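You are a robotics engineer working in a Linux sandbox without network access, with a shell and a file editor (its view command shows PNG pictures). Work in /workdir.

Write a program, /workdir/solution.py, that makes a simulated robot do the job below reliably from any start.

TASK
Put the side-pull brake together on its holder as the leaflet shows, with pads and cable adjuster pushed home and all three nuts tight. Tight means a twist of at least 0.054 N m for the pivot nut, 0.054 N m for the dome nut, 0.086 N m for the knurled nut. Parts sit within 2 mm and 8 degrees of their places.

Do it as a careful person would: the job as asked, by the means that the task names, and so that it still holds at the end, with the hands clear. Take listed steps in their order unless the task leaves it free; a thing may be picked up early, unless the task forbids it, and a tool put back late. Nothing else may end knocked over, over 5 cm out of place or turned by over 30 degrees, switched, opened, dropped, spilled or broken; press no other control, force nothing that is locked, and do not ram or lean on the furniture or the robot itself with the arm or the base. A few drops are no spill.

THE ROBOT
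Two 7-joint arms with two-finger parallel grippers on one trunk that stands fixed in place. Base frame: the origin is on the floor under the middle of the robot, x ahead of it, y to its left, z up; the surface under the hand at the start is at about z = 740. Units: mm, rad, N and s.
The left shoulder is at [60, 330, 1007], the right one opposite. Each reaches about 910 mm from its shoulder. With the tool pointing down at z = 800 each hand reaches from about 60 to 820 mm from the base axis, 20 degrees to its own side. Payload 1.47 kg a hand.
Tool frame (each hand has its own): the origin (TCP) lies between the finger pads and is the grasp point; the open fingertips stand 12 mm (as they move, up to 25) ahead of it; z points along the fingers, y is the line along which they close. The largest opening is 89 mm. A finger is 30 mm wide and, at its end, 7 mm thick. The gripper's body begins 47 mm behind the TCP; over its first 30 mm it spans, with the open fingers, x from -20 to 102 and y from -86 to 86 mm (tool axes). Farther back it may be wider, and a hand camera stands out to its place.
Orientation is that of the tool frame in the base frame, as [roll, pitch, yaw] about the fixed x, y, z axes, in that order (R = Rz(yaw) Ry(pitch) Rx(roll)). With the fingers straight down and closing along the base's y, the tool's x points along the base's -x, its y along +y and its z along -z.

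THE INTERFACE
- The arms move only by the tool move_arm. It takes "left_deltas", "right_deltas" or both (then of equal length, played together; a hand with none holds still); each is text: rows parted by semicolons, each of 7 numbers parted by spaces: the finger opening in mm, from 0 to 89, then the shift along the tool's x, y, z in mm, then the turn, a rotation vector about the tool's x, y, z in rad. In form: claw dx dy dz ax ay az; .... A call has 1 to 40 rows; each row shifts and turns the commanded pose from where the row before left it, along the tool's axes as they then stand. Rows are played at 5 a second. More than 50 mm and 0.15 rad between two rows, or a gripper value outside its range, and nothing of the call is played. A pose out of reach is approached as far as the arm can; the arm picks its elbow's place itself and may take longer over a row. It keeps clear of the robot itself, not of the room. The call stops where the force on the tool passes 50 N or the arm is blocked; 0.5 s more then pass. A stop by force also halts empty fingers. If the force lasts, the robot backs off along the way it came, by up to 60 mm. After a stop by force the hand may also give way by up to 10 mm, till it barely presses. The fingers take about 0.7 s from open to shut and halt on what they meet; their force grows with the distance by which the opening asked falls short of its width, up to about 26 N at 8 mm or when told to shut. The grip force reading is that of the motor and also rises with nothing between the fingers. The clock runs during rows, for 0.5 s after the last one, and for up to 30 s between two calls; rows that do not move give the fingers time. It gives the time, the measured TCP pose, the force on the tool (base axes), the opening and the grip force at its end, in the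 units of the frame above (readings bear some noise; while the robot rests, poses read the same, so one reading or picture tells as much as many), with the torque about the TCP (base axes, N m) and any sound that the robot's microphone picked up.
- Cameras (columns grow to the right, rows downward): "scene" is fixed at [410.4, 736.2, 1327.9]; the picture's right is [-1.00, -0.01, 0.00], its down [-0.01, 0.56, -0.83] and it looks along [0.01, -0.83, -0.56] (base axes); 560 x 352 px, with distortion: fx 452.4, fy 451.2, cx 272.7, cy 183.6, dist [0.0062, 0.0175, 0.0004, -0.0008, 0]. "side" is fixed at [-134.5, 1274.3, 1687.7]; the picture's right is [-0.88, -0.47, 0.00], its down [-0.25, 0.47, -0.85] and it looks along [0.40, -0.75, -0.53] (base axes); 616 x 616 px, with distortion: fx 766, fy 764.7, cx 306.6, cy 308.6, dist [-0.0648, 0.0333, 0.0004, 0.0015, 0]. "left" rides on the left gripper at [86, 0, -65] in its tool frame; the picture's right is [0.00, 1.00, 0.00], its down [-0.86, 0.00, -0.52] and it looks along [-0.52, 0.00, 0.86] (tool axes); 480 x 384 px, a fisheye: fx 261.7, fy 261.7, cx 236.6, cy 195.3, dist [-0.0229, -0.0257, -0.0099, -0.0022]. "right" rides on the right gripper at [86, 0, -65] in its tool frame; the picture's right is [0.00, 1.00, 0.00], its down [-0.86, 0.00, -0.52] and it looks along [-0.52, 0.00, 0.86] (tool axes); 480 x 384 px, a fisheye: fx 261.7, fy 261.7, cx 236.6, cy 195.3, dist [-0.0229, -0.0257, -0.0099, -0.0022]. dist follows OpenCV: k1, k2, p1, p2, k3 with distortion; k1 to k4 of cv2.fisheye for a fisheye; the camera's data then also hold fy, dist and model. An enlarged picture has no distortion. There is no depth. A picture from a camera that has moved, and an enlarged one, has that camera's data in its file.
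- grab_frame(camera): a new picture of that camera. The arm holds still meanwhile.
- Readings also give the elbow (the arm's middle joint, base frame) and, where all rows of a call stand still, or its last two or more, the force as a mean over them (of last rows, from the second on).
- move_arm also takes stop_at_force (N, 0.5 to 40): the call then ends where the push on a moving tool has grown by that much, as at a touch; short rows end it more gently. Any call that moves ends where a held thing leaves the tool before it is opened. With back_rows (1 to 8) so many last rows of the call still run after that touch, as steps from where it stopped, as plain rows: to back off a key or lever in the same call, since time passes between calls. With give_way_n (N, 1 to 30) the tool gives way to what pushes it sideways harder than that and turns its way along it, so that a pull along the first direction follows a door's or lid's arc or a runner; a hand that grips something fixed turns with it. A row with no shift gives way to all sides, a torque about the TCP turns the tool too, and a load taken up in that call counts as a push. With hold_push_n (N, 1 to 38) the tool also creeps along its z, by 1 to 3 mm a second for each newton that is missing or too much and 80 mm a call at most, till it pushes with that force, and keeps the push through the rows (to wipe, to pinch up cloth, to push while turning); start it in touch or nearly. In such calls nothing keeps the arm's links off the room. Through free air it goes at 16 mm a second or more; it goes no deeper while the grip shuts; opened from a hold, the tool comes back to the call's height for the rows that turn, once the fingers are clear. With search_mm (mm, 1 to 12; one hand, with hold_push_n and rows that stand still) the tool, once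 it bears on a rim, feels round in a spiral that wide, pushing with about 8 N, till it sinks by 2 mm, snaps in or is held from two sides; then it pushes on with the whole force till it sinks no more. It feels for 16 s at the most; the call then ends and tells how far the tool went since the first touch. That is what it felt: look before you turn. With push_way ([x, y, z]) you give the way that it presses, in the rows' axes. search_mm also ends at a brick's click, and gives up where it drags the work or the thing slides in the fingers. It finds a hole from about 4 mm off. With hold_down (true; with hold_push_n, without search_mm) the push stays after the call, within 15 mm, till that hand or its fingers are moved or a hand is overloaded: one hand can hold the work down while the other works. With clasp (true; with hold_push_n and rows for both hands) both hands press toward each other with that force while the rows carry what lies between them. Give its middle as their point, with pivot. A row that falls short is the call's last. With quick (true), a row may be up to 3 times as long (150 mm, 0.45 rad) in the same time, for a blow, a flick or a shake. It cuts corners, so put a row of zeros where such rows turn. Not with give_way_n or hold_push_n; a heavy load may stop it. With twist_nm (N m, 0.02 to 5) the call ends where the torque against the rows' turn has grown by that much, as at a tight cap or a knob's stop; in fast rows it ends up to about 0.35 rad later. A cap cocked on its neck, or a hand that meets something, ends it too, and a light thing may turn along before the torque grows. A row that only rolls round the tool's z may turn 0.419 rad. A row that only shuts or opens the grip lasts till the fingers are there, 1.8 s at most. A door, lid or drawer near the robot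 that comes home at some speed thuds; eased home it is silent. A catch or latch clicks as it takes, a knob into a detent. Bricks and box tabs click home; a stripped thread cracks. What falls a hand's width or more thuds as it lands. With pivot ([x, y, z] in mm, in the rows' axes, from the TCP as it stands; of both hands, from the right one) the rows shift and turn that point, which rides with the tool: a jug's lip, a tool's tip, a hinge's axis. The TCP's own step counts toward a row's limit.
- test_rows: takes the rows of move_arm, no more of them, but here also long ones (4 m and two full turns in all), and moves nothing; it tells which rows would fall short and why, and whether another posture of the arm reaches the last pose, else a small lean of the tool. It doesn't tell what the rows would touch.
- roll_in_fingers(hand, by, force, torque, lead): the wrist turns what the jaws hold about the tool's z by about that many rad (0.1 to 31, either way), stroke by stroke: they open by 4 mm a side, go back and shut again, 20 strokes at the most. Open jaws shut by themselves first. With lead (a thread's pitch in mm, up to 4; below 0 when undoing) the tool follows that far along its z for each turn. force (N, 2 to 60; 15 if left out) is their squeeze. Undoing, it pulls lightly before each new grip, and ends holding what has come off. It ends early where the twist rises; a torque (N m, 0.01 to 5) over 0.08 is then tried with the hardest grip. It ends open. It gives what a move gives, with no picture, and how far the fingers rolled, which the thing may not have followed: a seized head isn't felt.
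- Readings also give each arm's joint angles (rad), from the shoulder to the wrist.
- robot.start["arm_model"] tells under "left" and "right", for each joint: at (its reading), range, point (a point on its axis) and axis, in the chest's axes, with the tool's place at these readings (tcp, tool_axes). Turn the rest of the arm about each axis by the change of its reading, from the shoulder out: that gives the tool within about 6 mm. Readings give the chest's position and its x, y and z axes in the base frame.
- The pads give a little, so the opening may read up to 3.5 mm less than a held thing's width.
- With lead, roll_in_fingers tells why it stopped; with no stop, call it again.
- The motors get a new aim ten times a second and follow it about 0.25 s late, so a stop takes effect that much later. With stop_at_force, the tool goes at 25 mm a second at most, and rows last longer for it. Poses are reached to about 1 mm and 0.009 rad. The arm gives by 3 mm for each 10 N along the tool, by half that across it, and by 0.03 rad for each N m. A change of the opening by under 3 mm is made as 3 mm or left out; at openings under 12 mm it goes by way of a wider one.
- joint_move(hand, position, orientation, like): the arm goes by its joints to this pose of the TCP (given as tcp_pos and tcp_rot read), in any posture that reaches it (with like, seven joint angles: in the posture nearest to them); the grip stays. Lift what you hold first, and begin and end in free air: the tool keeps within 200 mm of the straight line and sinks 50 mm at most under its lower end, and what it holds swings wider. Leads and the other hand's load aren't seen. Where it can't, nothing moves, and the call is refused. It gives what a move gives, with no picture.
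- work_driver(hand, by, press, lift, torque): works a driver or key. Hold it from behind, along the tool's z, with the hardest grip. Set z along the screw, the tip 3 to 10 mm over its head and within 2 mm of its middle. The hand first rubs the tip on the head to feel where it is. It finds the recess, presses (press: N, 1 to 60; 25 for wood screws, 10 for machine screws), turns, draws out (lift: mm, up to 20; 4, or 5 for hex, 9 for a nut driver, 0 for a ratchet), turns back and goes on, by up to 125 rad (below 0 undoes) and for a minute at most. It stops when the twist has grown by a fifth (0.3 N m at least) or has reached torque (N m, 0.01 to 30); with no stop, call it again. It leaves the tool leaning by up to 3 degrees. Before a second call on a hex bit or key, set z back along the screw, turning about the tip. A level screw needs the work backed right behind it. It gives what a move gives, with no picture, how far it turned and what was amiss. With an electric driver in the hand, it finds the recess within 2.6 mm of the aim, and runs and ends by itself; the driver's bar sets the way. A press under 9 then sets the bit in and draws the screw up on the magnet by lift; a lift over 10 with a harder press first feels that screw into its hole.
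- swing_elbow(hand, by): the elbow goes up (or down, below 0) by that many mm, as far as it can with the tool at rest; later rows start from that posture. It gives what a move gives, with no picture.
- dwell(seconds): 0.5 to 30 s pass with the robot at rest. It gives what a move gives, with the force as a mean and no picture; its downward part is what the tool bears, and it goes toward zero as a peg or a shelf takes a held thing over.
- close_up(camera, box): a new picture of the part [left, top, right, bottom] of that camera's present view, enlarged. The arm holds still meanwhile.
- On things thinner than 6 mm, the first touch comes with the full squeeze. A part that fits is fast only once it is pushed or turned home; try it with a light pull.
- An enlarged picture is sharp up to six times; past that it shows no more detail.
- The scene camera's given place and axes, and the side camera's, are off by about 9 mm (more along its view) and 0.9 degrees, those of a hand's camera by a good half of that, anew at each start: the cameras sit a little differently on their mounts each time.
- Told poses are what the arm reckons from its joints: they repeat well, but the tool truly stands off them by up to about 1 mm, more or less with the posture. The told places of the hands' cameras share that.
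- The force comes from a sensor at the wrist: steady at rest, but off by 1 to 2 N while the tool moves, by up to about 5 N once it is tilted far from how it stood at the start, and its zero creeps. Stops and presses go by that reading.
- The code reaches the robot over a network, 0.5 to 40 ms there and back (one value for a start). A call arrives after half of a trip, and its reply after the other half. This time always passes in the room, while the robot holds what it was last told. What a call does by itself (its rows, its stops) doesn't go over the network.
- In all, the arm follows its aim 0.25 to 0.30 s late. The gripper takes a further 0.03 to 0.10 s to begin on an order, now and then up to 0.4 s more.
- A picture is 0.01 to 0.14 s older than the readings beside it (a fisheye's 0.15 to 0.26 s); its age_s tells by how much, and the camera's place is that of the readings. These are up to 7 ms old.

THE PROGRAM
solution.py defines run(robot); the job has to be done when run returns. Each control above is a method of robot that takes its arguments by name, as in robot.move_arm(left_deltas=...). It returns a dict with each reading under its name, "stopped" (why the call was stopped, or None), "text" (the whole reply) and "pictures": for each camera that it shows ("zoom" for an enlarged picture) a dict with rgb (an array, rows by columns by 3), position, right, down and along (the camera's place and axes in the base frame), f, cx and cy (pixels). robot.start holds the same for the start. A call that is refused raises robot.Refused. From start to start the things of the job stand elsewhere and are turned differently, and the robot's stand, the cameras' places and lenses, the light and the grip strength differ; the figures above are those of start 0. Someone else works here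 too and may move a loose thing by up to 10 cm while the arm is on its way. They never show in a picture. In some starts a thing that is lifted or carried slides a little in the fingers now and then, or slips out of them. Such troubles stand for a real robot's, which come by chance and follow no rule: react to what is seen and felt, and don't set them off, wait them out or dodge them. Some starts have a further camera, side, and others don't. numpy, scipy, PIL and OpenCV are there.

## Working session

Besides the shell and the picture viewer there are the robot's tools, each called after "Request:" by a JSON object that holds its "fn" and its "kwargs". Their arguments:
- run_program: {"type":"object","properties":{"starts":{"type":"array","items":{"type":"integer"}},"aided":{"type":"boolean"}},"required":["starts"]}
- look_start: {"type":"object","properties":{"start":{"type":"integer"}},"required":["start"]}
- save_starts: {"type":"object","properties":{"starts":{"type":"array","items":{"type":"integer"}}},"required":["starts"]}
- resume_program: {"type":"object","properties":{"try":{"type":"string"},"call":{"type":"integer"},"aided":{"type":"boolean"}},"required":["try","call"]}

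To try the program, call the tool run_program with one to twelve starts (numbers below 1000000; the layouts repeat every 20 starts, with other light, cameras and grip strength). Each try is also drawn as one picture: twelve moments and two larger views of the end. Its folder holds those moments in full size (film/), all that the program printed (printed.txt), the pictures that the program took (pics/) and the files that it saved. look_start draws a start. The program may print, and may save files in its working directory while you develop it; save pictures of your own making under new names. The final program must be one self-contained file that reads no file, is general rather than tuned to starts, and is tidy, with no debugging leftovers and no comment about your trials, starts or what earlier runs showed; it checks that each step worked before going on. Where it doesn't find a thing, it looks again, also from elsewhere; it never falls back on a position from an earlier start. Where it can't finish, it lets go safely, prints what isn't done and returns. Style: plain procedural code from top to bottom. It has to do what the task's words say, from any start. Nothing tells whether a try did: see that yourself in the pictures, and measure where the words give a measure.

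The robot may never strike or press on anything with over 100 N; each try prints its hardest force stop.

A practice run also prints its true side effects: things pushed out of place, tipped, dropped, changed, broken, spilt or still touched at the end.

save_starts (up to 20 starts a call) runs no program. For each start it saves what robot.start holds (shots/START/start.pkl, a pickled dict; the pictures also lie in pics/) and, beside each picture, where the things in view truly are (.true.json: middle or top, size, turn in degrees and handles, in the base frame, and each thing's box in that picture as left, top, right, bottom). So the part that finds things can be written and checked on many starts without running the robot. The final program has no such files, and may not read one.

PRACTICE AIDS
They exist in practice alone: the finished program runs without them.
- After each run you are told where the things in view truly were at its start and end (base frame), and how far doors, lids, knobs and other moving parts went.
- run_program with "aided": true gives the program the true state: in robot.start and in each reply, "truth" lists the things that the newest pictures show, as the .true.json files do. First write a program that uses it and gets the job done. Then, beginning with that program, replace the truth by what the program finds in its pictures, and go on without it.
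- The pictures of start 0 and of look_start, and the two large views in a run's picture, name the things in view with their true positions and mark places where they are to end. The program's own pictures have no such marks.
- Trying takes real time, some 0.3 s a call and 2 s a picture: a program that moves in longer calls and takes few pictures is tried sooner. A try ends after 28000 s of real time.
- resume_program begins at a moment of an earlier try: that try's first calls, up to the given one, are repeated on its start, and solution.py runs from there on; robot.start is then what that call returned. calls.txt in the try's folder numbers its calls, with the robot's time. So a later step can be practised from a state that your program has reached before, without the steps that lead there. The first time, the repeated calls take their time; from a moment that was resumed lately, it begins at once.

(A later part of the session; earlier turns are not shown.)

```bash
cd /workdir && cat src/b_fit.py src/c_models.py; cat devhooks.py exp_old.py exp.py
```

```text
# ---------------------------------------------------------------- fitting shapes to pictures
# A view is a dict: rgb, f, cx, cy and cam, the camera's frame (x right, y down, z along) in the base frame.

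def project(view, points):
    """Pixels of points that are given in the camera's frame."""
    return points[..., :2] / np.maximum(points[..., 2:], 1.0) * view["f"] + (view["cx"], view["cy"])


def pixels(view, points):
    return project(view, apply(inv(view["cam"]), points))


def on_level(view, uv, z):
    """Where the rays through pixels uv meet the level plane at height z."""
    uv = np.asarray(uv, float)
    rays = np.concatenate([(uv - (view["cx"], view["cy"])) / view["f"], np.ones(uv.shape[:-1] + (1,))], -1)
    rays = rays @ view["cam"][:3, :3].T
    eye = view["cam"][:3, 3]
    return eye + rays * ((z - eye[2]) / np.minimum(rays[..., 2:], -1e-3))


def tones(view):
    """The picture in lightness and two colour channels, with the dark range stretched."""
    if "tones" not in view:
        c = cv2.GaussianBlur(np.log(view["rgb"].astype(np.float32) + 25), (0, 0), 0.9)
        mix = np.array([[0.33, 0.34, 0.33], [1.0, -1.0, 0.0], [0.4, 0.4, -0.8]], np.float32)
        view["tones"] = c @ mix.T
    return view["tones"]


def outline(view, model, T, covers=(), spacing=5.0):
    """Points on the visible edges of a model whose frame in the camera's frame is T.

    Returns their places on the model, their pixels, the edges' normals in the picture (outward on the
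    silhouette), which of them are on the silhouette, and (edge index, share of its length).
    """
    edges = model["edges"]
    eye = inv(T)[:3, 3]
    sight = unit(eye - edges[:, :2].mean(1))
    f1, f2 = (edges[:, 2] * sight).sum(1), (edges[:, 3] * sight).sum(1)
    sharp = (edges[:, 2] * edges[:, 3]).sum(1) < 0.6
    rim = f1 * f2 < 0
    index = np.flatnonzero(rim | (sharp & (np.maximum(f1, f2) > 0.15)))
    ends = project(view, apply(T, edges[index, :2]))
    length = np.linalg.norm(ends[:, 1] - ends[:, 0], axis=1)
    total = np.cumsum(np.minimum(length, 2000))
    marks = np.arange(spacing / 2, total[-1], spacing)
    k = np.searchsorted(total, marks)
    share = 1 - (total[k] - marks) / np.minimum(length[k], 2000)
    e = edges[index[k]]
    points = e[:, 0] + (e[:, 1] - e[:, 0]) * share[:, None]
    seen = apply(T, points)
    uv = project(view, seen)
    h, w = view["rgb"].shape[:2]
    keep = (uv[:, 0] > 4) & (uv[:, 0] < w - 5) & (uv[:, 1] > 4) & (uv[:, 1] < h - 5) & (seen[:, 2] > 20)
    keep[keep] = ~hidden(points[keep], eye, model["blocks"])
    for cover, C in covers:
        keep[keep] = ~hidden(apply(inv(C), seen[keep]), inv(C)[:3, 3], cover["blocks"], cover.get("slack", 0.15))
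    normal = unit(ends[k, 1] - ends[k, 0])[:, ::-1] * (1, -1)
    outward = project(view, apply(T, points + 0.1 * (e[:, 2] + e[:, 3]))) - uv
    normal *= np.where((normal * outward).sum(1) < 0, -1, 1)[:, None]
    return points[keep], uv[keep], normal[keep], rim[index[k]][keep], (index[k][keep], share[keep])


def profiles(image, uv, normal, reach):
    """The image along each normal, from -reach to +reach pixels."""
    steps = np.arange(-reach, reach + 1)
    total = 0
    for aside in (-1.5, 0, 1.5):
        at = (uv + aside * normal[:, ::-1] * (1, -1))[:, None] + normal[:, None] * steps[:, None]
        total = total + cv2.remap(image, at.astype(np.float32), None, cv2.INTER_LINEAR, borderMode=cv2.BORDER_REPLICATE)
    return total / 3


def find_edges(view, uv, normal, reach):
    """For each point, how far along its normal the best edge lies, and how clear it is (0 to 1)."""
    line = profiles(tones(view), uv, normal, reach + 2)
    slope = np.linalg.norm(line[:, 2:] - line[:, :-2], axis=2) / 2
    mid = slope[:, 1:-1]
    peak = (mid >= slope[:, :-2]) & (mid > slope[:, 2:])
    steps = np.arange(-reach, reach + 1)
    clear = mid ** 2 / (mid ** 2 + 0.03 ** 2)
    k = (peak * clear * mid ** 0.3 * np.exp(-1.2 * (steps / reach) ** 2)).argmax(1)
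    i = np.arange(len(k))
    a, b, c = slope[i, k], slope[i, k + 1], slope[i, k + 2]
    fine = np.clip((a - c) / np.minimum(2 * (a - 2 * b + c), -1e-9), -0.5, 0.5)
    return steps[k] + fine, (clear * peak)[i, k]


def find_borders(share, uv, normal, reach):
    """As find_edges, for where a map of shares falls from high inside to low outside."""
    line = profiles(share, uv, normal, reach + 4)
    fall = sum(line[:, 4 - k:line.shape[1] - 4 - k] - line[:, 4 + k:line.shape[1] - 4 + k] for k in (1, 2, 3, 4)) / 4
    steps = np.arange(-reach, reach + 1)
    k = (fall * np.exp(-0.5 * (steps / reach) ** 2)).argmax(1)
    return steps[k], np.clip(1.5 * fall[np.arange(len(k)), k], 0, 1)


def fit(sights, start, spread, reaches=(12, 8, 5, 3, 3), spacing=5.0, colour=None):
    """Adjusts parameters until the models' edges lie on the pictures' edges.

    sights(q) lists (view, model, the model's frame in the camera's frame, covers). spread is how far each
    parameter may be from start. With colour, silhouettes are laid on the borders of that map of the views.
    Returns the parameters and the share of the edges that were found.
    """
    q, spread = np.array(start, float), np.array(spread, float)
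    quality = 0.0
    for reach in reaches:
        found = []
        for view, model, T, covers in sights(q):
            points, uv, normal, rim = outline(view, model, T, covers, spacing)[:4]
            if len(uv) == 0:
                offset = clear = np.zeros(0)
            elif colour:
                offset, clear = find_borders(view[colour], uv, normal, reach)
                clear = clear * rim
            else:
                offset, clear = find_edges(view, uv, normal, reach)
            found.append((points, normal, (uv * normal).sum(1) + offset, clear))
        clear = np.concatenate([f[3] for f in found])
        if len(clear) < 12:
            return q, 0.0

        def misses(p):
            return np.concatenate([(project(s[0], apply(s[2], f[0])) * f[1]).sum(1) - f[2]
                                   for s, f in zip(sights(p), found)])

        miss = misses(q)
        J = np.stack([(misses(q + 1e-4 * spread * d) - miss) * 1e4 for d in np.eye(len(q))], 1)
        step = np.zeros(len(q))
        for width in (0.6 * reach, 0.4 * reach, 0.25 * reach, 0.25 * reach):
            weight = 0.1 * clear / (1 + ((miss + J @ step) / width) ** 2) ** 2
            step = -np.linalg.solve((J.T * weight) @ J + np.eye(len(q)), (J.T * weight) @ miss + (q - start) / spread)
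        q = q + step * spread
        quality = float(np.mean(clear * np.exp(-0.5 * ((miss + J @ step) / 1.2) ** 2)))
    return q, quality


# ---------------------------------------------------------------- the things of the job
# Site frame: its origin is where the pivot bolt's axis meets the board's top, x points from the rim block to the
# bolt, z up. A part's frame has its origin under the middle of its hole and stands as the site frame does once
# the part is fitted. All in mm.

PLATE_TOP, BOLT_TOP, SHOE_TOP, STUD_TOP, BOARD_THICK = 18.0, 60.0, 18.0, 17.0, 9.0
PLATE = (-75, 47, -62, 74)
BOARD = (-180, 100, -245, 245)
STUD = (-4.3, 56.5)
SHOE_X, SHOE_BACK = -52.2, 23.8
ALONG_X = turn(Y, np.pi / 2)
BARREL = shift(36.0, 56.5, 2.8) @ ALONG_X
PEGS = {"first brass washer": (-15, 125), "nylon washer": (-15, 170), "second brass washer": (-15, 215),
        "cable washer": (-75, 125), "dome nut": (-75, 170), "pivot nut": (-75, 215), "return spring": (60, 140)}
PEG_TOP = 8.0
TIGHT = {"nut": 0.054, "dome": 0.054, "knurled": 0.086}
CRADLE = shift(-140.5, 215, 6.5)
ROUND = ("spacer", "brass", "nylon", "steel", "knurled")
NUTS = ("nut", "dome", "knurled")
WASHERS = ("brass", "nylon", "steel")
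ARMS = ("red", "silver")
PUSHED = ("pad", "adjuster")


def holder_shape():
    """The plate, the pivot bolt, the arms' rests, the rim block with its foot, the shoes' stops, the spring's pins."""
    x0, x1, y0, y1 = PLATE
    plate = np.array([box(x0 + bevel, x1 - bevel, y0 + bevel, y1 - bevel, z, z)[0]
                      for bevel, z in ((2.2, 0), (0, 2.2), (0, 16.55), (1.45, PLATE_TOP))])
    shape = [plate, lathe([(2.9, PLATE_TOP), (2.9, 58.95), (2.0, BOLT_TOP)]),
             post(-0.55, 42.15, 3.55, PLATE_TOP, 33.9), post(27.5, 34.1, 3.55, PLATE_TOP, 41.9),
             box(-59.8, -44.3, -9, 9, 19, 43.1), box(-60.15, -44.1, -17.05, 17.05, PLATE_TOP, 19)]
    for s in (-1, 1):
        shape.append(lathe([(2.2, PLATE_TOP), (2.2, 23.7), (1.8, 24.6)], shift(-52.1, s * 30.05), 16))
        shape.append(lathe([(1.8, PLATE_TOP), (1.8, 30), (1.4, 31)], shift(-26.15, s * 16.5), 16))
    return shape


def rack_shape():
    """The pegs, stands and sockets on the board."""
    shape = [post(x, y, 4.5 if "nut" in name else 6, 0, PEG_TOP, 12) for name, (x, y) in PEGS.items()]
    for x, y, top, lever in ((65, -185.5, 16, (-0.5, 42.2)), (-66, -185.5, 24, (27.5, 34.2))):
        shape += [post(x, y, 7.5, 0, top, 12), post(x, y, 2.5, top, top + 4, 12),
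                  post(x + lever[0], y + lever[1], 3.5, 0, top, 12)]
    for y in (95, 150):
        shape.append(box(-151, -129, y - 11.5, y + 11.5, 0, 8))
    return shape + [box(-140.5, -127.5, y, y + 2.5, 0, 3.5) for y in (206, 221.5)]


def shoe_shape(s, top):
    """The pad's shoe with the lug and nut behind it; s is the side of the rim that it is on."""
    shape = [box(SHOE_X - 8.1, SHOE_X + 8.1, *sorted((s * SHOE_BACK, s * 26)), top - 34, top),
             box(-60, -43.3, *sorted((s * 26, s * 30.3)), -0.6, 6.5),
             lathe([(4.1, 30.3), (4.1, 34.6)], shift(SHOE_X, 0, 3) @ turn(X, -s * np.pi / 2), 6, np.pi / 6)]
    for k in (-1, 1):
        wall = [(8.2, SHOE_BACK), (6.7, 17.55), (4.7, 17.55), (6.15, SHOE_BACK)]
        shape.append(prism([(SHOE_X + k * x, s * y) for x, y in wall], top - 34, top))
    return shape


def ring(radius, height, hole, bevel=0.0, n=24):
    profile = [(radius, 0), (radius, height)]
    if bevel:
        profile = [(radius - bevel, 0), (radius, 1.45 * bevel), (radius, height - 1.45 * bevel), (radius - bevel, height)]
    return mesh([lathe(profile, n=n)], [(shift(z=height), hole), (turn(X, np.pi), hole)])


BOW = np.array([(-1.5, 5.1, 3, 6.5, 3.0), (-7.6, 19.4, 3, 6.5, 2.95), (-20.3, 31.0, 3, 5.8, 2.7),
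                (-35.3, 32.4, 3, 5.0, 2.4), (-45.8, 28.1, 3, 4.0, 2.6)])
RED_BARS = [BOW * (1, -1, 1, 1, 1), np.array([(-0.2, 5.2, 3, 6.45, 2.85), (1.65, 21.3, 3, 6.05, 2.85),
                                              (0.35, 36.8, 3, 5.65, 2.6), (-3.4, 54, 3, 5.4, 2.6)])]
SILVER_BARS = [BOW, np.array([(3.3, 2.8, 3, 6.6, 3.0), (17.9, 16.4, 3, 6.05, 2.9), (27.1, 33.8, 3, 5.7, 2.6),
                              (30.2, 52, 2.8, 5.2, 2.65)])]
WIRE = np.array([(x, y, 3, 0.8, 0.8) for x, y in ((2.7, 6.9), (8.6, 12.6), (11, 19.4), (7.9, 26.2), (1.6, 27.9),
                                                   (-5.8, 25.1), (-14.5, 21.9), (-22.5, 21), (-30.8, 21))])
HUB, HUB_HOLES = post(0, 0, 8.95, 0.1, 5.8), [(shift(z=5.8), 3.3), (turn(X, np.pi), 3.3)]

HOLDER = mesh(holder_shape())
RACK = mesh(rack_shape())
SLAB = mesh([box(*BOARD, -BOARD_THICK, -1.5)])
LEAFLET = mesh([prism([(0, 0), (193, 0), (147, 265)], -210, 210, turn(X, np.pi / 2))])
RED = [HUB, post(*STUD, 7.5, 0.1, 6), tube(RED_BARS[0]), tube(RED_BARS[1], 6)]
SILVER = [HUB, lathe([(6.75, -12), (6.75, 0)], BARREL), tube(SILVER_BARS[0]), tube(SILVER_BARS[1], 6)]
MODELS = {
    "holder": HOLDER,
    "spacer": ring(8.95, 8, 3.5, 0.3),
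    "spring": mesh([post(0, 0, 7.9, 0, 6), tube(WIRE, 12, 6), tube(WIRE * (1, -1, 1, 1, 1), 12, 6)],
                   [(shift(z=6), 3.5), (turn(X, np.pi), 3.5)]),
    "brass": ring(8.25, 2, 3.4),
    "nylon": ring(8.4, 2, 3.3),
    "steel": ring(7.35, 2, 3.3),
    "red": mesh(RED + [lathe([(2.95, 6), (2.95, 15.9), (2.0, STUD_TOP)], shift(*STUD), 16)]
                + shoe_shape(-1, SHOE_TOP), HUB_HOLES),
    "silver": mesh(SILVER + shoe_shape(1, SHOE_TOP - 8),
                   HUB_HOLES + [(BARREL, 3.7), (BARREL @ shift(z=-12) @ turn(X, np.pi), 3.7)]),
    "nut": ring(5.8, 5, 3.25, n=6),
    "dome": mesh([lathe([(5.8, 0), (5.8, 5)], n=6),
                  lathe([(4.7, 5), (4.7, 6.3), (4.3, 8.1), (3.3, 9.6), (1.8, 10.65), (0.3, 11)], n=16)],
                 [(turn(X, np.pi), 3.25)]),
    "knurled": ring(7.9, 8, 3.3, 0.55),
    "pad": mesh([box(-6.5, 0.5, -4.5, 4.5, 0, 42), prism([(0.5, -4.5), (6.5, -6), (6.5, 6), (0.5, 4.5)], 0, 42)]),
    "adjuster": mesh([lathe([(6.45, 0), (6.45, 13)], ALONG_X), lathe([(2, -17.8), (2.8, -16.9), (2.8, 0)], ALONG_X, 16)]),
}
MODELS["pad"]["edges"] = mesh([prism([(-6.5, -4.5), (0.5, -4.5), (6.5, -6), (6.5, 6), (0.5, 4.5), (-6.5, 4.5)], 0, 42)])["edges"]
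COLOURS = {"spacer": "black", "spring": "black", "nut": "black", "pad": "black", "red": "red", "brass": "brass",
           "knurled": "brass", "adjuster": "brass", "nylon": "grey", "steel": "grey", "silver": "grey", "dome": "grey"}
for kind, model in MODELS.items():
    model["points"] = np.concatenate([loft.reshape(-1, 3) for loft in model["shape"]])
    model["middle"] = (model["points"].min(0) + model["points"].max(0)) / 2
    model["radius"] = np.linalg.norm(model["points"] - model["middle"], axis=1).max()
    model["painted"] = {"red": RED, "spring": model["shape"][:1]}.get(kind, model["shape"])


def resting_turns(kind, upset=False):
    """The ways in which a part may lie; with upset, the rarer ones."""
    def spin(T, span, step):
        return [turn(Z, np.radians(a)) @ T for a in np.arange(0, span, step)]

    upright, side = np.eye(4), turn(X, np.pi / 2)
    if kind in ARMS:
        rings = ((62, 12), (95, 14), (128, 12), (158, 7), (180, 1)) if upset else ((0, 1), (15, 6), (30, 12))
        return [T for lean, n in rings for a in np.arange(n) * 2 * np.pi / n
                for T in spin(turn((np.cos(a), np.sin(a), 0), np.radians(lean)), 360, 15)]
    if kind == "pad":
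        return (spin(upright, 360, 10) + spin(side @ turn(Z, -0.115), 360, 10)
                + spin(turn(Y, np.pi / 2), 180, 10) + spin(turn(Y, -np.pi / 2), 180, 10))
    if kind == "spring":
        return spin(upright, 360, 15)
    if kind == "adjuster":
        return [ALONG_X] + spin(upright, 360, 10)
    lying = spin(side, 360 if kind == "dome" else 180, 15) + spin(turn(X, 0.8), 360, 30)
    return lying + (spin(upright, 60, 15) if kind in ("nut", "dome") else [upright])


def floor_at(points):
    """The height of the table, the board or the holder's plate under points."""
    level = np.full(points.shape[:-1], -BOARD_THICK)
    for T, (x0, x1, y0, y1), top in ((np.eye(4), BOARD, 0), (world.holder.pose, PLATE, PLATE_TOP)):
        x, y = np.moveaxis((points[..., :2] - T[:2, 3]) @ T[:2, :2], -1, 0)
        level = np.where((x >= x0) & (x <= x1) & (y >= y0) & (y <= y1), top, level)
    return level


def leaflet_at(points, margin):
    """The height of the leaflet's stand, grown by a margin, under points; till it is seen it counts as endless."""
    T = shift(BOARD[1] + 32) if world.leaflet is None else world.leaflet
    x, y = np.moveaxis((points[..., :2] - T[:2, 3]) @ T[:2, :2], -1, 0)
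    within = (np.abs(y) < 214 + margin) | (world.leaflet is None)
    return np.where(within, np.minimum((x + margin) * 1.8, 265 + margin), -90) - BOARD_THICK


# ---------------------------------------------------------------- the hand

DOWN = frame(R=np.diag([-1.0, 1.0, -1.0]))
LENS = frame((86.5, 0, -65), np.c_[Y, unit((-0.8557, 0, -0.5175)), unit((-0.5175, 0, 0.8557))])


def tip(opening):
    """How far the fingertips stand ahead of the TCP."""
    return -30.4 + np.sqrt(55.0 ** 2 - (opening / 2 - 8.7) ** 2)


def finger_model(opening):
    """Both fingers with their pads, in the tool's frame."""
    shape = []
    for half, end, near, far in ((15.5, tip(opening), 2.2, 7.25), (14.65, tip(opening) - 1.05, 0.15, 2.2)):
        corner = [(half - 2.2 + 2.2 * np.cos(a), end - 2.2 + 2.2 * np.sin(a)) for a in (0, np.pi / 4, np.pi / 2)]
        plate = [(half, end - 38)] + corner + [(-x, z) for x, z in corner[::-1]] + [(-half, end - 38)]
        shape += [prism(plate, s * (opening / 2 + near), s * (opening / 2 + far), turn(X, np.pi / 2)) for s in (-1, 1)]
    return mesh(shape)


def knuckle_model(opening):
    """Blocks that hold the linkage behind the fingertips and the gripper's body."""
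    shape = [box(-40, 24, -60, 60, -90, -45)]
    for s in (-1, 1):
        shape.append(box(-13, 13, *sorted((s * (opening / 2 + 7), s * (opening / 2 + 16))), -40, tip(opening) - 11))
        shape.append(box(-17, 17, *sorted((s * (opening / 2 - 1), s * (opening / 2 + 42))), -60, tip(opening) - 27))
    return mesh(shape)


def hand_boxes(opening):
    """The room that the hand takes: middles and half sizes of boxes in the tool's frame."""
    w, t = opening / 2, tip(opening)
    spans = [(-20, 22, -58, 58, -75, -46), (-42, 42, -62, 62, -260, -75), (40, 106, -19, 19, -125, -48)]
    for s in (-1, 1):
        for x, near, far, z0, z1 in ((15.3, 0, 7.3, t - 13, t), (15.3, 0, 13, t - 30, t - 13),
                                     (15.3, 0, 22, t - 45, t - 30), (17, 0, 42, -62, t - 45)):
            spans.append((-x, x, *sorted((s * (w + near), s * (w + far))), z0, z1))
    spans = np.array(spans, float).reshape(-1, 3, 2)
    return spans.mean(2), np.diff(spans, axis=2)[..., 0] / 2


def hand_points(opening):
    """Points on the edges and the front faces of the hand, in the tool's frame."""
    points = []
    for middle, half in zip(*hand_boxes(opening)):
        n = np.ceil(2 * half / (3.0 if half[1] < 7 else 9.0)).astype(int) + 1
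        grid = np.stack(np.meshgrid(*[np.linspace(-1, 1, k) for k in n]), -1).reshape(-1, 3)
        on_edge = (np.abs(grid) > 0.999).sum(1) >= 2
        points.append(middle + half * grid[on_edge | (grid[:, 2] > 0.999) | (np.abs(grid[:, 0]) > 0.999)])
    return np.concatenate(points)


OPEN_HAND = hand_points(89)


# ======== development hooks
import pickle as _pk, glob, os as _os, time as _time, traceback as _tb
np.set_printoptions(precision=2,suppress=True,linewidth=250,legacy='1.25')
_LOG=open('log.txt','w'); _N=[0]; _T0=_time.time(); _META=open('views.pk','wb')
LIMIT=[1900,6000]
def note(*w): print('%.0f'%world.reply['clock'],*w,file=_LOG,flush=True)
def snd(): return [l for l in world.reply['text'].split('\n') if not l.startswith(('left','right','clock','chest'))] or ''
_picture=picture
def picture(hand,window):
    if world.reply['clock']>LIMIT[0] or _time.time()-_T0>LIMIT[1]: raise SystemError('watchdog')
    v=_picture(hand,window)
    k={a:b for a,b in v.items() if a!='rgb'}
    k.update(mount=hand.mount,hand=hand.name,board=hand.board,site=hand.site,clock=world.reply['clock'],held=hand.held,holder=world.holder.pose,poses=[(p.pose,p.fitted) for p in world.parts])
    k['n']=v['n']=_N[0]; _N[0]+=1
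    _pk.dump(k,_META); _META.flush(); return v
def save_state(tag):
    M=[(p,p.model) for p in world.parts+[world.holder]]
    for p,_ in M: p.model=None
    _pk.dump(dict(hands=world.hands,parts=world.parts,busy=world.busy,holder=world.holder,leaflet=world.leaflet),open('state_%s_%.1f.pkl'%(tag,world.reply['clock']),'wb'))
    for p,m in M: p.model=m
    note('REAL',round(_time.time()-_T0),'cpu',round(_time.process_time()))
def load_state(robot,f):
    d=_pk.load(open(glob.glob(f)[0],'rb')); world.robot=robot; world.reply=robot.start
    world.hands,world.parts,world.busy,world.holder=d['hands'],d['parts'],d['busy'],d['holder']
    world.leaflet=d.get('leaflet')
    for p in world.parts+[world.holder]: p.model=MODELS[p.kind]
_add_part=add_part
def add_part(part):
    save_state('%02d'%world.parts.index(part) if False else '%02d'%[p is part for p in world.parts].index(True))
    return _add_part(part)
_move=move
def move(hand,*g,**k):
    _move(hand,*g,**k)
    if snd(): note('SOUND',snd())
def experiment(plan,part,seated,way,zero): pass
_run=run
def run(robot):
    try: _run(robot)
    except BaseException:
        note('EXC',_tb.format_exc()); raise
    finally: save_state('end')
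def experiment(plan,part,seated,way,zero):
    if part.kind not in PUSHED: return
    hand=plan.hand
    if part.kind=='adjuster':
        sight_fitted(hand,part,look(hand,apply(hand.site,part.last),35),[0])
        if int(_os.getcwd().split('start')[-1].split('/')[0] if 'start' in _os.getcwd() else round(world.reply['clock']))%2:
            site=look_over(hand)
            goal=min((site@part.carrier.pose@grip_frame((36.5,75.7,2.8),y,25,4) for y in (90,270)),key=lambda T:awkwardness(hand,T))
            hand.opening=36.0
            move(hand,*route(hand,hand.aim,raised(goal,16)))
            t=approach(hand,goal,1.5,3); note('SQUEEZE reach',t,(inv(goal)@tool(hand))[:3,3].round(1))
            if not t:
                set_fingers(hand,0); play(hand,[hand.aim]*3); note('SQUEEZE',width(hand),read(hand,'grasp_force'),force(hand),snd())
                look(hand,apply(hand.site,part.last),30)
                set_fingers(hand,36)
            move(hand,raised(hand.aim,30),step=10)
            seated=look_over(hand)@seat_of(part)@plan.grip
    hand.opening=plan.opening
    move(hand,*(route(hand,hand.aim,raised(seated,16)) if part.kind=='adjuster' else [raised(seated,14)]))
    approach(hand,seated,2,4)
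    set_fingers(hand,0); zero=force(hand)
    note('FAST',part.name,holds_fast(hand,way,zero),width(hand))
    press(hand,way,4,zero)
    let_go(hand)
def assemble():
    hand=world.hands[1]
    frames=path(hand,[stance((330,470,1000),1)],40,0.14)
    rows,_=as_rows(hand,frames,[89]*len(frames))
    note(rows)
    note(world.robot.test_rows(left_deltas=';'.join(rows))['text'][:400])
    for T in frames:
        play(hand,[T])
        note(hand.aim[:3,3].round(),round(yaw_of(hand,hand.aim),2),read(hand,'joint angles'),read(hand,'elbow'),snd())
    raise SystemExit
```

```bash
cd /workdir && nproc && free -g | head -2 && grep -E "REAL|DONE" runs/027_start25/log.txt | paste - - | head -20; cat mock.py; cat t10.py
```

```text
2
               total        used        free      shared  buff/cache   available
Mem:               3           0           3           0           0           3
136 REAL 201 cpu 21	214 REAL 344 cpu 22
265 DONE pivot spacer	265 REAL 419 cpu 29
299 DONE return spring	299 REAL 479 cpu 30
340 DONE first brass washer	340 REAL 554 cpu 32
388 DONE red arm	388 REAL 641 cpu 33
434 DONE nylon washer	434 REAL 734 cpu 35
473 DONE silver arm	473 REAL 825 cpu 36
511 DONE second brass washer	511 REAL 876 cpu 38
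566 REAL 1041 cpu 40	681 DONE pivot nut
681 REAL 1737 cpu 42	775 DONE dome nut
775 REAL 2274 cpu 43	841 DONE red arm's pad
841 REAL 2489 cpu 44	914 DONE silver arm's pad
914 REAL 2760 cpu 45	1012 DONE cable adjuster
1012 REAL 3130 cpu 48	1045 DONE cable washer
1045 REAL 3197 cpu 52	1282 DONE knurled nut
1291 REAL 4323 cpu 56	
"""Crude offline mock: exercises control flow only (vision is stubbed)."""
import sys,random
exec(open('dev.py').read())
seed=int(sys.argv[1]); PF=float(sys.argv[2]); random.seed(seed)
def snd(): return ''
def experiment(*a): pass
if len(sys.argv)>3: import os as _os; exec(open(sys.argv[3]).read())
def note(*w): print('%.0f'%world.reply['clock'],*w)
SITE=shift(535,30,749)
class Robot:
    class Refused(Exception): pass
    def __init__(s):
        s.T={'left':stance((377,267,1100),0),'right':stance((446,-121,995),0)}; s.w={'left':88.,'right':88.}; s.clock=0; s.turned=0; s.m=0; s.f=np.zeros(3)
        s.start=s.reply()
    def reply(s,stopped=None):
        r=dict(clock=s.clock,stopped=stopped,text='every row is in reach',pictures={h:dict(f=261.7,cx=236,cy=195,dist=[0,0,0,0],rgb=np.zeros((384,480,3),np.uint8)) for h in s.T})
        for h,T in s.T.items():
            r[h+'_tcp_pos']=T[:3,3].round(1); r[h+'_tcp_rot']=Rotation.from_matrix(T[:3,:3]).as_euler('xyz'); r[h+'_ft_force']=s.f*1; r[h+'_moment']=[0,0,s.m]; r[h+'_gripper_width']=s.w[h]; r[h+'_grasp_force']=0
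        return r
    def test_rows(s,**k):
        t=list(k.values())[0].split(';'); assert len(t)<=40
        return dict(text='every row is in reach' if random.random()>PF*2 else 'no')
    def move_arm(s,**k):
        h='left' if 'left_deltas' in k else 'right'; rows=[np.array(r.split(),float) for r in k[h+'_deltas'].split(';')]; assert len(rows)<=40
        for r in rows:
            assert 0<=r[0]<=89 and np.linalg.norm(r[1:4])<=50,r
            assert np.linalg.norm(r[4:])<=0.15 or (np.abs(r[4:6]).max()<0.02 and abs(r[6])<=0.419),r
            s.T[h]=s.T[h]@nudge(r[1:]); s.clock+=0.2
            if r[0]>0: s.w[h]=r[0]; s.m=0
            elif s.w[h]>GAP[0]+1: s.w[h]=GAP[0] if random.random()>PF else 0
            if s.m: s.m+=0.02
            if 'twist_nm' in k:
                s.turned+=abs(r[6])
                if s.turned>25: s.turned=0; s.m=0.06; return s.reply('the torque grew')
        s.clock+=0.5
        if 'stop_at_force' in k and random.random()<PF: return s.reply('as much as was asked')
        if random.random()<PF/10: return s.reply('force')
        return s.reply()
    def close_up(s,camera,box):
        C=s.T[camera]@LENS; assert box[0]>=0 and box[2]<=480 and box[1]>=0 and box[3]<=384,box
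        return dict(pictures=dict(zoom=dict(rgb=np.full((120,120,3),100,np.uint8),f=150.,cx=60,cy=60,position=C[:3,3],right=C[:3,0],down=C[:3,1],along=C[:3,2])))
GAP=[10]
_choose=choose
def choose(p,pl):
    plan=_choose(p,pl)
    if plan: GAP[0]=plan.gap
    return plan
_picture=picture
def picture(h,w):
    v=_picture(h,w); v['n']=0; return v
def fit(sights,start,spread,*a,**k):
    sights(np.array(start,float)); return np.array(start,float),(0.8 if random.random()>PF else 0.1)
def spot_holder(v,top): return np.array([521.,36.]),0.
def find_site(hand): move(hand,stance((400,0,1020),0)); return SITE,look(hand,SITE[:3,3],100)
def colour_match(*a): return 0.8
def likeness(h,v,c): return np.ones(v['rgb'].shape[:2],np.float32)
WHERE={'spacer':shift(108,145,0)@turn(Y,np.pi/2),'red':shift(0,-140,14),'silver':shift(-100,-200,22),'knurled':shift(-105,-20,0),'pad':shift(-210,165,-3.5)@turn(X,np.pi/2)}
def truth_of(part):
    if part.last is not None and -180<part.last[0]<100 and abs(part.last[1])<240: return shift(*part.last[:2],{'red':14,'silver':22}.get(part.kind,0))
    return WHERE.get(part.kind,part.home)
def blobs(hand,view,colour,radius): return [(0.8,centre(p.model,truth_of(p))) for p in world.parts if p.pose is None and COLOURS[p.kind]==colour]
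def recognise(hand,part,views,guess,upset=False):
    T=truth_of(part); return ((0.8 if np.linalg.norm((centre(part.model,T)-guess)[:2])<20 and random.random()>PF else 0.1),T)
_fl=find_leaflet
def find_leaflet(v): _fl(v); world.leaflet=shift(160,0,-9)
R=Robot(); run(R); print('clock',R.clock)
exec(open('dev.py').read())
import time
world.holder = SimpleNamespace(name="holder", kind="holder", model=HOLDER, carrier=None, pose=np.eye(4), fitted=True)
world.parts=list_parts(); P=world.parts
H=[SimpleNamespace(name=n,side=s,site=shift(534,30,749),aim=stance((400,0,900),0)) for n,s in (('right',-1),('left',1))]; world.hands=H; world.busy=H[1]
reachable=lambda *a:True; take_turn=lambda h:None
world.leaflet=shift(150,0,-9)
for p in P[:12]: p.pose=seat_of(p); p.fitted=True
P[13].pose=shift(-105,-20,0)
for p in P[12:]:
    t=time.time(); plan=choose(p,fitting_plans); print(time.time()-t); p.pose=seat_of(p)
hand=plan.hand; T=hand.site@plan.goal@plan.grip; hand.aim=T
def at(kind,x,y,R):
    m=MODELS[kind]; T=shift(*(np.r_[x,y,0]-centre(m,R)))@R; p=apply(T,m['points']); return raised(T,-(p[:,2]-floor_at(p)).min())
r=np.radians
C=[('L7',0,108,145,turn(Y,r(90))),('L12',0,108,23,turn(Y,r(90))),('L11',0,33,256,turn(X,r(90))),('L5',0,36,250,turn(X,r(-52))),('L17',0,106,219,turn(Y,r(44))),
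('L3',0,117,121,np.eye(4)),('L6',0,111,168,np.eye(4)),('L13',0,188,242,np.eye(4)),('L14',0,74,264,np.eye(4))]
for yaw in (-110,-73,-20,17):
  for R in (turn(X,r(90))@turn(Z,-.115),turn(Y,r(90))): C.append(('pad%d'%yaw,9,-210 if yaw in (-110,-20) else -202,165,turn(Z,r(yaw))@R))
C+=[('dome',8,-110,0,turn(X,1.57)),('nut',7,-110,0,turn(X,1.57)),('brass',2,-110,0,np.eye(4)),('brass table',2,-220,0,np.eye(4)),('adj',11,-110,0,turn(Z,1)),('red',3,0,-140,turn(X,np.pi-.2)),('kn',13,-110,0,turn(X,1.57))]
for name,k,x,y,R in C:
    for i,p in enumerate(P): p.pose=p.home; p.fitted=False; p.tried=[]
    for p in P[:k]: p.pose=seat_of(p); p.fitted=True
    p=P[k]; p.pose=righted(p.kind,at(p.kind,x,y,R)); t=time.time(); print('==',name)
    plan=choose(p,fitting_plans) or choose(p,turning_plans); print('   %.1fs'%(time.time()-t), plan and round(np.degrees(tilt(plan.goal))))
```

```bash
cd /workdir && awk '/DONE second brass/{f=1} f' runs/027_start25/log.txt | cut -c1-170 | grep -v "^[0-9]* holder" | head -190
```

```text
511 DONE second brass washer
511 REAL 876 cpu 38
511 PLAN fitting_plans pivot nut left 0.4 18 [ 0.   0.  25.4] yaws 1.04 3.14 leans [0. 0.] z 50.0 unreachable 0
515 hover pivot nut 0.75 [-1.4  0.4  0. ] 69
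521 reached False [-0.15  0.18 -0.58] [ 0.2 -0.2  0.2]
522 closed 9.9 10 27.6 [ 0.1 -0.1  0.2]
530 held pivot nut [ 0.14 -0.01  0.  ] [ 0.  -0.6 -0. ] 0.77 70
531 above [-0.02 -0.02 -3.34]
534 slide False -0.26 [-0.3  0.1 -0.1]
534 entry [-0.18 -0.02  3.25] [-0.1 -0.1 -0.1]
537 slide True 4.74 [-1.2  0.3  0.6]
539 slide True 4.74 [-0.1  0.   0.1]
539 range 0.1 4.6
541 stroke False 0.0 6.1 [ 0.4 -0.2 -0.4] 0.02 9.9 
542   pull 2 [ 1.  -1.2 -4.8] [-1.1  2.  82. ]
543 ENGAGED pivot nut True
551 stroke False 0.8 5.3 [ 0.2 -0.9  0. ] 0.02 9.9 
555 TROUBLE the pivot nut is not in the fingers
566 REAL 1041 cpu 40
568 seat pivot nut 0.62 [-0.14  0.17  5.55] [ 0.1 -0.   5.2] 72
568 PLAN fitting_plans pivot nut left 0.8 18 [ 0.   0.  25.4] yaws 1.14 3.14 leans [0. 0.] z 50.0 unreachable 0
577 reached False [ 0.   -0.27 -0.26] [ 0.  -0.2  0.1]
578 closed 9.9 10 27.5 [-2.2 -0.3  0.3]
580 slide True 3.69 [-0.2 -0.1 -0.1]
583 slide True 3.69 [ 1.8  0.1 -0.2]
585 slide True 3.69 [ 2.2  0.  -0.1]
587 slide True 3.69 [ 2.1  0.  -0.2]
587 range 0.1 4.6
588 stroke False 0.0 5.2 [ 2.2  0.  -0.2] 0.02 9.9 
589   pull 2 [ 0.2 -1.3 -4.8] [-1.   1.5 80.6]
590 ENGAGED pivot nut True
597 stroke True 0.5 4.8 [ 1.8  0.  -0.2] 0.02 9.9 ['stopped in row 12 (left hand): the torque grew by the amount asked; the commanded pose is now the measured one']
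598   fine 0.03 9.9 
599   fine 0.02 9.9 
606 stroke False 4.8 3.8 [-3.6  2.1  0.5] 0.02 9.9 
614 stroke False 8.9 3.2 [-0.1  1.8 -0.2] 0.02 9.9 
622 stroke False 13.1 2.5 [-2.9 -0.6 -0.3] 0.03 9.9 
628 stroke True 17.2 2.9 [ 2.4  0.6 -0.6] 0.01 9.9 ['stopped in row 3 (left hand): the torque grew by the amount asked; the commanded pose is now the measured one']
629   fine 0.02 9.9 
630   fine 0.02 9.9 
631   fine 0.03 9.9 
632   fine 0.03 9.9 
633   fine 0.02 9.9 
639 stroke False 18.0 1.7 [-2.8 -1.6 -0.5] 0.02 9.9 
648 stroke False 22.5 1.0 [-2.9 -1.7 -0.5] 0.03 9.9 
660 stroke False 26.7 0.4 [-2.9 -0.7 -0.1] 0.03 9.9 
672 stroke True 30.9 0.1 [ 0.7 -0.3 -0.3] -0.07 10.8 ['stopped in row 24 (left hand): the torque grew by the amount asked; the commanded pose is now the measured one']
672   fine -0.05 10.5 
673   fine 0.01 10.5 
674   fine 0.07 9.9 
675   fine 0.1 9.9 
676   fine 0.11 9.9 
677   fine 0.18 9.9 
677 TIGHT pivot nut 0.17 turns 5.44 0.1
681 seat pivot nut 0.56 [ 1.07 -0.04  1.12] [ 0.2  0.1 -0. ] 74
681 DONE pivot nut
681 REAL 1737 cpu 42
681 PLAN fitting_plans dome nut left 0.0 18 [ 0.   0.  25.4] yaws 1.04 3.14 leans [0. 0.] z 55.0 unreachable 0
685 hover dome nut 0.49 [-0.3  0.2  0. ] 75
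691 reached False [ 0.01  0.1  -0.51] [ 0.4 -0.4  0. ]
692 closed 9.9 10 28.5 [ 0.2 -0.6  0. ]
700 held dome nut [-0.25 -0.01 -0.  ] [-0.  -0.5  0. ] 0.66 76
702 above [ 0.54 -0.6  -3.38]
704 slide True 2.28 [-0.2 -0.1  0. ]
706 slide True 2.28 [-0.1  0.1  0.3]
706 entry [ 0.41 -0.29  0.72] [ 0.2 -0.5  0.2]
706 range 0.1 4.6
712 stroke False 0.0 3.8 [-4.7 -0.5  0.6] 0.02 9.9 
713   pull 2 [-3.8 -1.8 -2.7] [ 0.4  1.8 84.4]
714   pull 3.5 [-3.2 -2.5 -4.4] [ 0.4  1.8 84.4]
715 ENGAGED dome nut True
722 stroke False 3.0 3.1 [-3.5 -0.3 -0.1] 0.03 9.9 
730 stroke False 7.2 2.5 [-2.8 -0.2  0.1] 0.02 9.9 
738 stroke False 11.4 1.8 [-2.8 -0.2  0. ] 0.02 9.9 
745 stroke False 15.6 1.0 [-0.5  0.   0.1] 0.0 9.9 
750 stroke True 19.8 1.1 [ 0.1  0.6 -0.2] 0.02 9.9 ['stopped in row 3 (left hand): the torque grew by the amount asked; the commanded pose is now the measured one']
751   fine 0.02 9.9 
752   fine 0.01 9.9 
753   fine 0.02 9.9 
754   fine 0.01 9.9 
755   fine 0.02 9.9 
763 stroke False 20.3 0.4 [-0.4  0.  -0.1] 0.01 9.9 
770 stroke True 24.2 0.8 [-0.3  0.   0. ] 0.0 9.9 ['stopped in row 10 (left hand): the torque grew by the amount asked; the commanded pose is now the measured one']
771   fine 0.19 10.5 
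771 TIGHT dome nut 0.16 turns 4.04 0.8
775 seat dome nut 0.75 [ 0.21  0.05 -0.37] [0.  0.2 0.2] 77
775 DONE dome nut
775 REAL 2274 cpu 43
775 PLAN fitting_plans red arm's pad left 2.1 21 [ 0.   0.  58.6] yaws 1.78 0.01 leans [0. 0.] z 20.0 unreachable 0
780 hover red arm's pad 0.85 [-0.2 -0.2  0. ] 78
786 reached False [ 0.16  0.06 -0.22] [ 0.3 -0.6 -0.1]
787 closed 12.3 13 28.1 [ 0.2 -0.5 -0.1]
794 held red arm's pad [0.05 0.24 0.  ] [0.  0.2 0.6] 0.85 79
796 above [ 0.19 -0.49 -4.09]
799 slide False 0.59 [0.1 0.  0. ]
799 entry [-0.09 -0.1   2.41] [ 0.2 -0.4 -0.2]
804 slide False 0.49 [-0.2 -0.1  0.1]
806 slide False 0.09 [ 0.1 -0.1  0. ]
814 top [ 0.1 -0.3 -0.8]
815   press [-0.8  1.2  8.1] [-50.  -17.7  84.2] 
816   press [-1.4  2.4 13.4] [-50.  -17.7  83.9] 
817   press [-2.9  5.3 20.4] [-50.  -18.   83.6] 
818   press [-3.1  5.5 26.1] [-50.  -18.   83.4] 
819   press [-2.9  4.7 28.9] [-50.  -18.   83.3] 
820   press [-3.1  5.3 30.6] [-50.  -18.   83.2] 
831   pull 2 [ 0.  -0.1 -0.1] [-50.1 -17.2  80.7]
832   pull 3.5 [-0.1  0.  -0.1] [-50.2 -17.1  81.8]
833   pull 5 [ 0.2 -0.1 -0.3] [-50.1 -17.3  83.7]
834 FAST red arm's pad False 12.3
835   press [-0.4  0.9  3.1] [-50.1 -17.5  78.4] 
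836   press [ 0.2 -0.3  4.4] [-50.2 -17.3  78.4] 
841 seat red arm's pad 0.86 [-0.21  0.22  0.24] [0.1 0.4 0.1] 80
841 DONE red arm's pad
841 REAL 2489 cpu 44
846 PLAN fitting_plans silver arm's pad right 2.0 21 [ 0.   0.  58.6] yaws -1.5 -3.14 leans [0. 0.] z 20.0 unreachable 0
850 hover silver arm's pad 0.92 [ 1.1 -0.1  0. ] 81
857 reached False [-0.25  0.01  0.09] [-0.6  0.1  1.2]
858 closed 12.3 13 28.1 [-0.5  0.   1.2]
865 held silver arm's pad [ 0.11 -0.3   0.  ] [0.1 0.3 0.3] 0.71 82
866 above [-0.09  0.18 -3.35]
870 slide False 0.35 [ 0.  -0.1 -0.1]
870 entry [0.15 0.08 2.65] [-0.5 -0.1  1.1]
874 slide False -0.35 [ 0.2 -0.1  0.1]
876 slide False -0.65 [0.2 0.2 0.1]
885 top [ 0.3  0.3 -0.1]
886   press [-0.7 -0.4  3.2] [-50.4  18.7  85.6] 
887   press [-1.8 -0.7  9.3] [-49.9  19.2  85.2] 
888   press [-3.1 -2.1 15. ] [-49.7  19.5  84.9] 
888   press [-5.5 -4.3 22. ] [-49.7  19.4  84.6] 
890   press [-6.9 -6.2 28.7] [-49.7  19.5  84.4] 
890   press [-6.5 -5.1 29.7] [-49.7  19.5  84.4] 
891   press [-6.5 -5.  29.6] [-49.7  19.5  84.4] 
892   press [-5.7 -4.8 30.6] [-49.7  19.6  84.3] 
904   pull 2 [ 0.1  0.3 -0.1] [-50.9  18.1  80.6]
905   pull 3.5 [ 0.2  0.2 -0.3] [-51.   18.1  81.6]
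906   pull 5 [ 0.3  0.1 -0.4] [-50.3  17.2  83.8]
906 FAST silver arm's pad False 12.3
907   press [-0.6 -0.6  3.5] [-50.7  17.8  78.4] 
908   press [-1.4 -1.4  5.7] [-50.5  18.   78.4] 
914 seat silver arm's pad 0.76 [ 0.07  0.07 -0.32] [ 0.2  0.1 -0.1] 83
914 DONE silver arm's pad
914 REAL 2760 cpu 45
919 PLAN fitting_plans cable adjuster left 6.8 21 [17.2  0.  22.1] yaws 3.14 3.14 leans [0. 0.] z 44.8 unreachable 0
923 hover cable adjuster 0.74 [ 0.9 -0.1 -0. ] 84
930 reached False [-0.37  0.15 -0.22] [ 0.4 -0.7 -0.3]
931 closed 12.9 13 28.2 [ 0.2 -0.4 -0.3]
937 held cable adjuster [-0.18  0.16 -0.  ] [-0.  -0.9  0.7] 0.68 85
939 above [ 3.83 -0.05 -0.2 ]
942 slide False 0.02 [-0.2  0.1 -0.2]
942 entry [-2.97 -0.11 -0.4 ] [ 0.2 -0.7 -0.5]
945 slide False 0.22 [-0.2  0.1 -0.1]
947 slide False 0.02 [-0.2  0.2  0. ]
948   press [ 0.  -0.1  0.1] [53.2 60.1 67.2] 
949   press [2.3 0.1 0.5] [52.8 59.9 67.7] 
950   press [ 3.8 -0.7  0.7] [52.2 60.2 68.8] 
951   press [3.9 0.1 0.7] [52.2 60.1 68.7] 
952   press [5.  0.4 1.3] [52.1 60.2 68.8] 
952   press [ 6.8 -0.8  1. ] [51.8 60.4 69.8] 
953   press [ 6.6 -0.6  1. ] [51.8 60.4 69.8] 
954   press [ 6.6 -0.6  1. ] [51.7 60.4 69.8] 
955   press [6.6 0.1 1.2] [51.7 60.4 69.6] 
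956   press [ 8.7 -0.7  0.6] [51.2 60.7 70.2] 
964 seat cable adjuster 0.69 [-0.3  -0.09 -0.08] [-0.   2.2  0.8] 86
974 SQUEEZE reach False [ 0.1 -0.3  0.1]
981 SQUEEZE 24.9 28.0 [ 0.1 -1.   0.5] 
995   pull 2 [ 0.  -0.2 -0.1] [56.5 58.2 66.9]
996   pull 3.5 [ 0.1 -0.2 -0.1] [57.5 58.5 66.7]
997   pull 5 [ 0.  -0.1 -0.2] [59.6 58.3 66.7]
998 FAST cable adjuster False 12.9
999   press [1.3 1.1 0. ] [53.8 58.3 66.7] 
1000   press [1.5 1.6 0.2] [53.7 58.4 67. ] 
1001   press [ 2.4  1.3 -0.1] [53.4 58.5 67.2] 
1002   press [2.2 1.7 1. ] [53.4 58.5 67.1] 
1003   press [3.4 1.3 0.3] [52.7 59.  67.8] 
1004   press [3.1 1.4 0.3] [52.6 59.1 67.8] 
1005   press [3.7 1.6 0.7] [52.6 59.  67.6] 
1006   press [4.2 0.6 0.7] [52.3 59.3 67.7] 
1012 seat cable adjuster 0.68 [ 0.27  0.15 -0.21] [ 0.   2.1 -0.4] 90
1012 DONE cable adjuster
1012 REAL 3130 cpu 48
1012 PLAN fitting_plans cable washer left 2.1 23 [ 0.   0.  22.3] yaws 3.14 2.9 leans [0. 0.] z 42.5 unreachable 0
1020 hover cable washer 0.66 [0.3 0.3 0. ] 91
1026 reached False [ 0.16 -0.04 -0.01] [ 0.4 -0.7  0. ]
1027 closed 14.7 14.8 27.8 [ 0.4 -0.7  0. ]
1033 held cable washer [-0.58 -0.04 -0.  ] [ 0.  -1.3 -0. ] 0.81 92
1034 above [ 0.17  0.22 -3.4 ]
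1037 slide False 0.7 [-0.8  0.6  2.1]
1037 entry [-0.1   0.05  2.3 ] [-0.3  0.   2. ]
1039 slide False -0.21 [-0.1  0.   0.1]
1042 slide False -0.31 [-0.1  0.   0. ]
```

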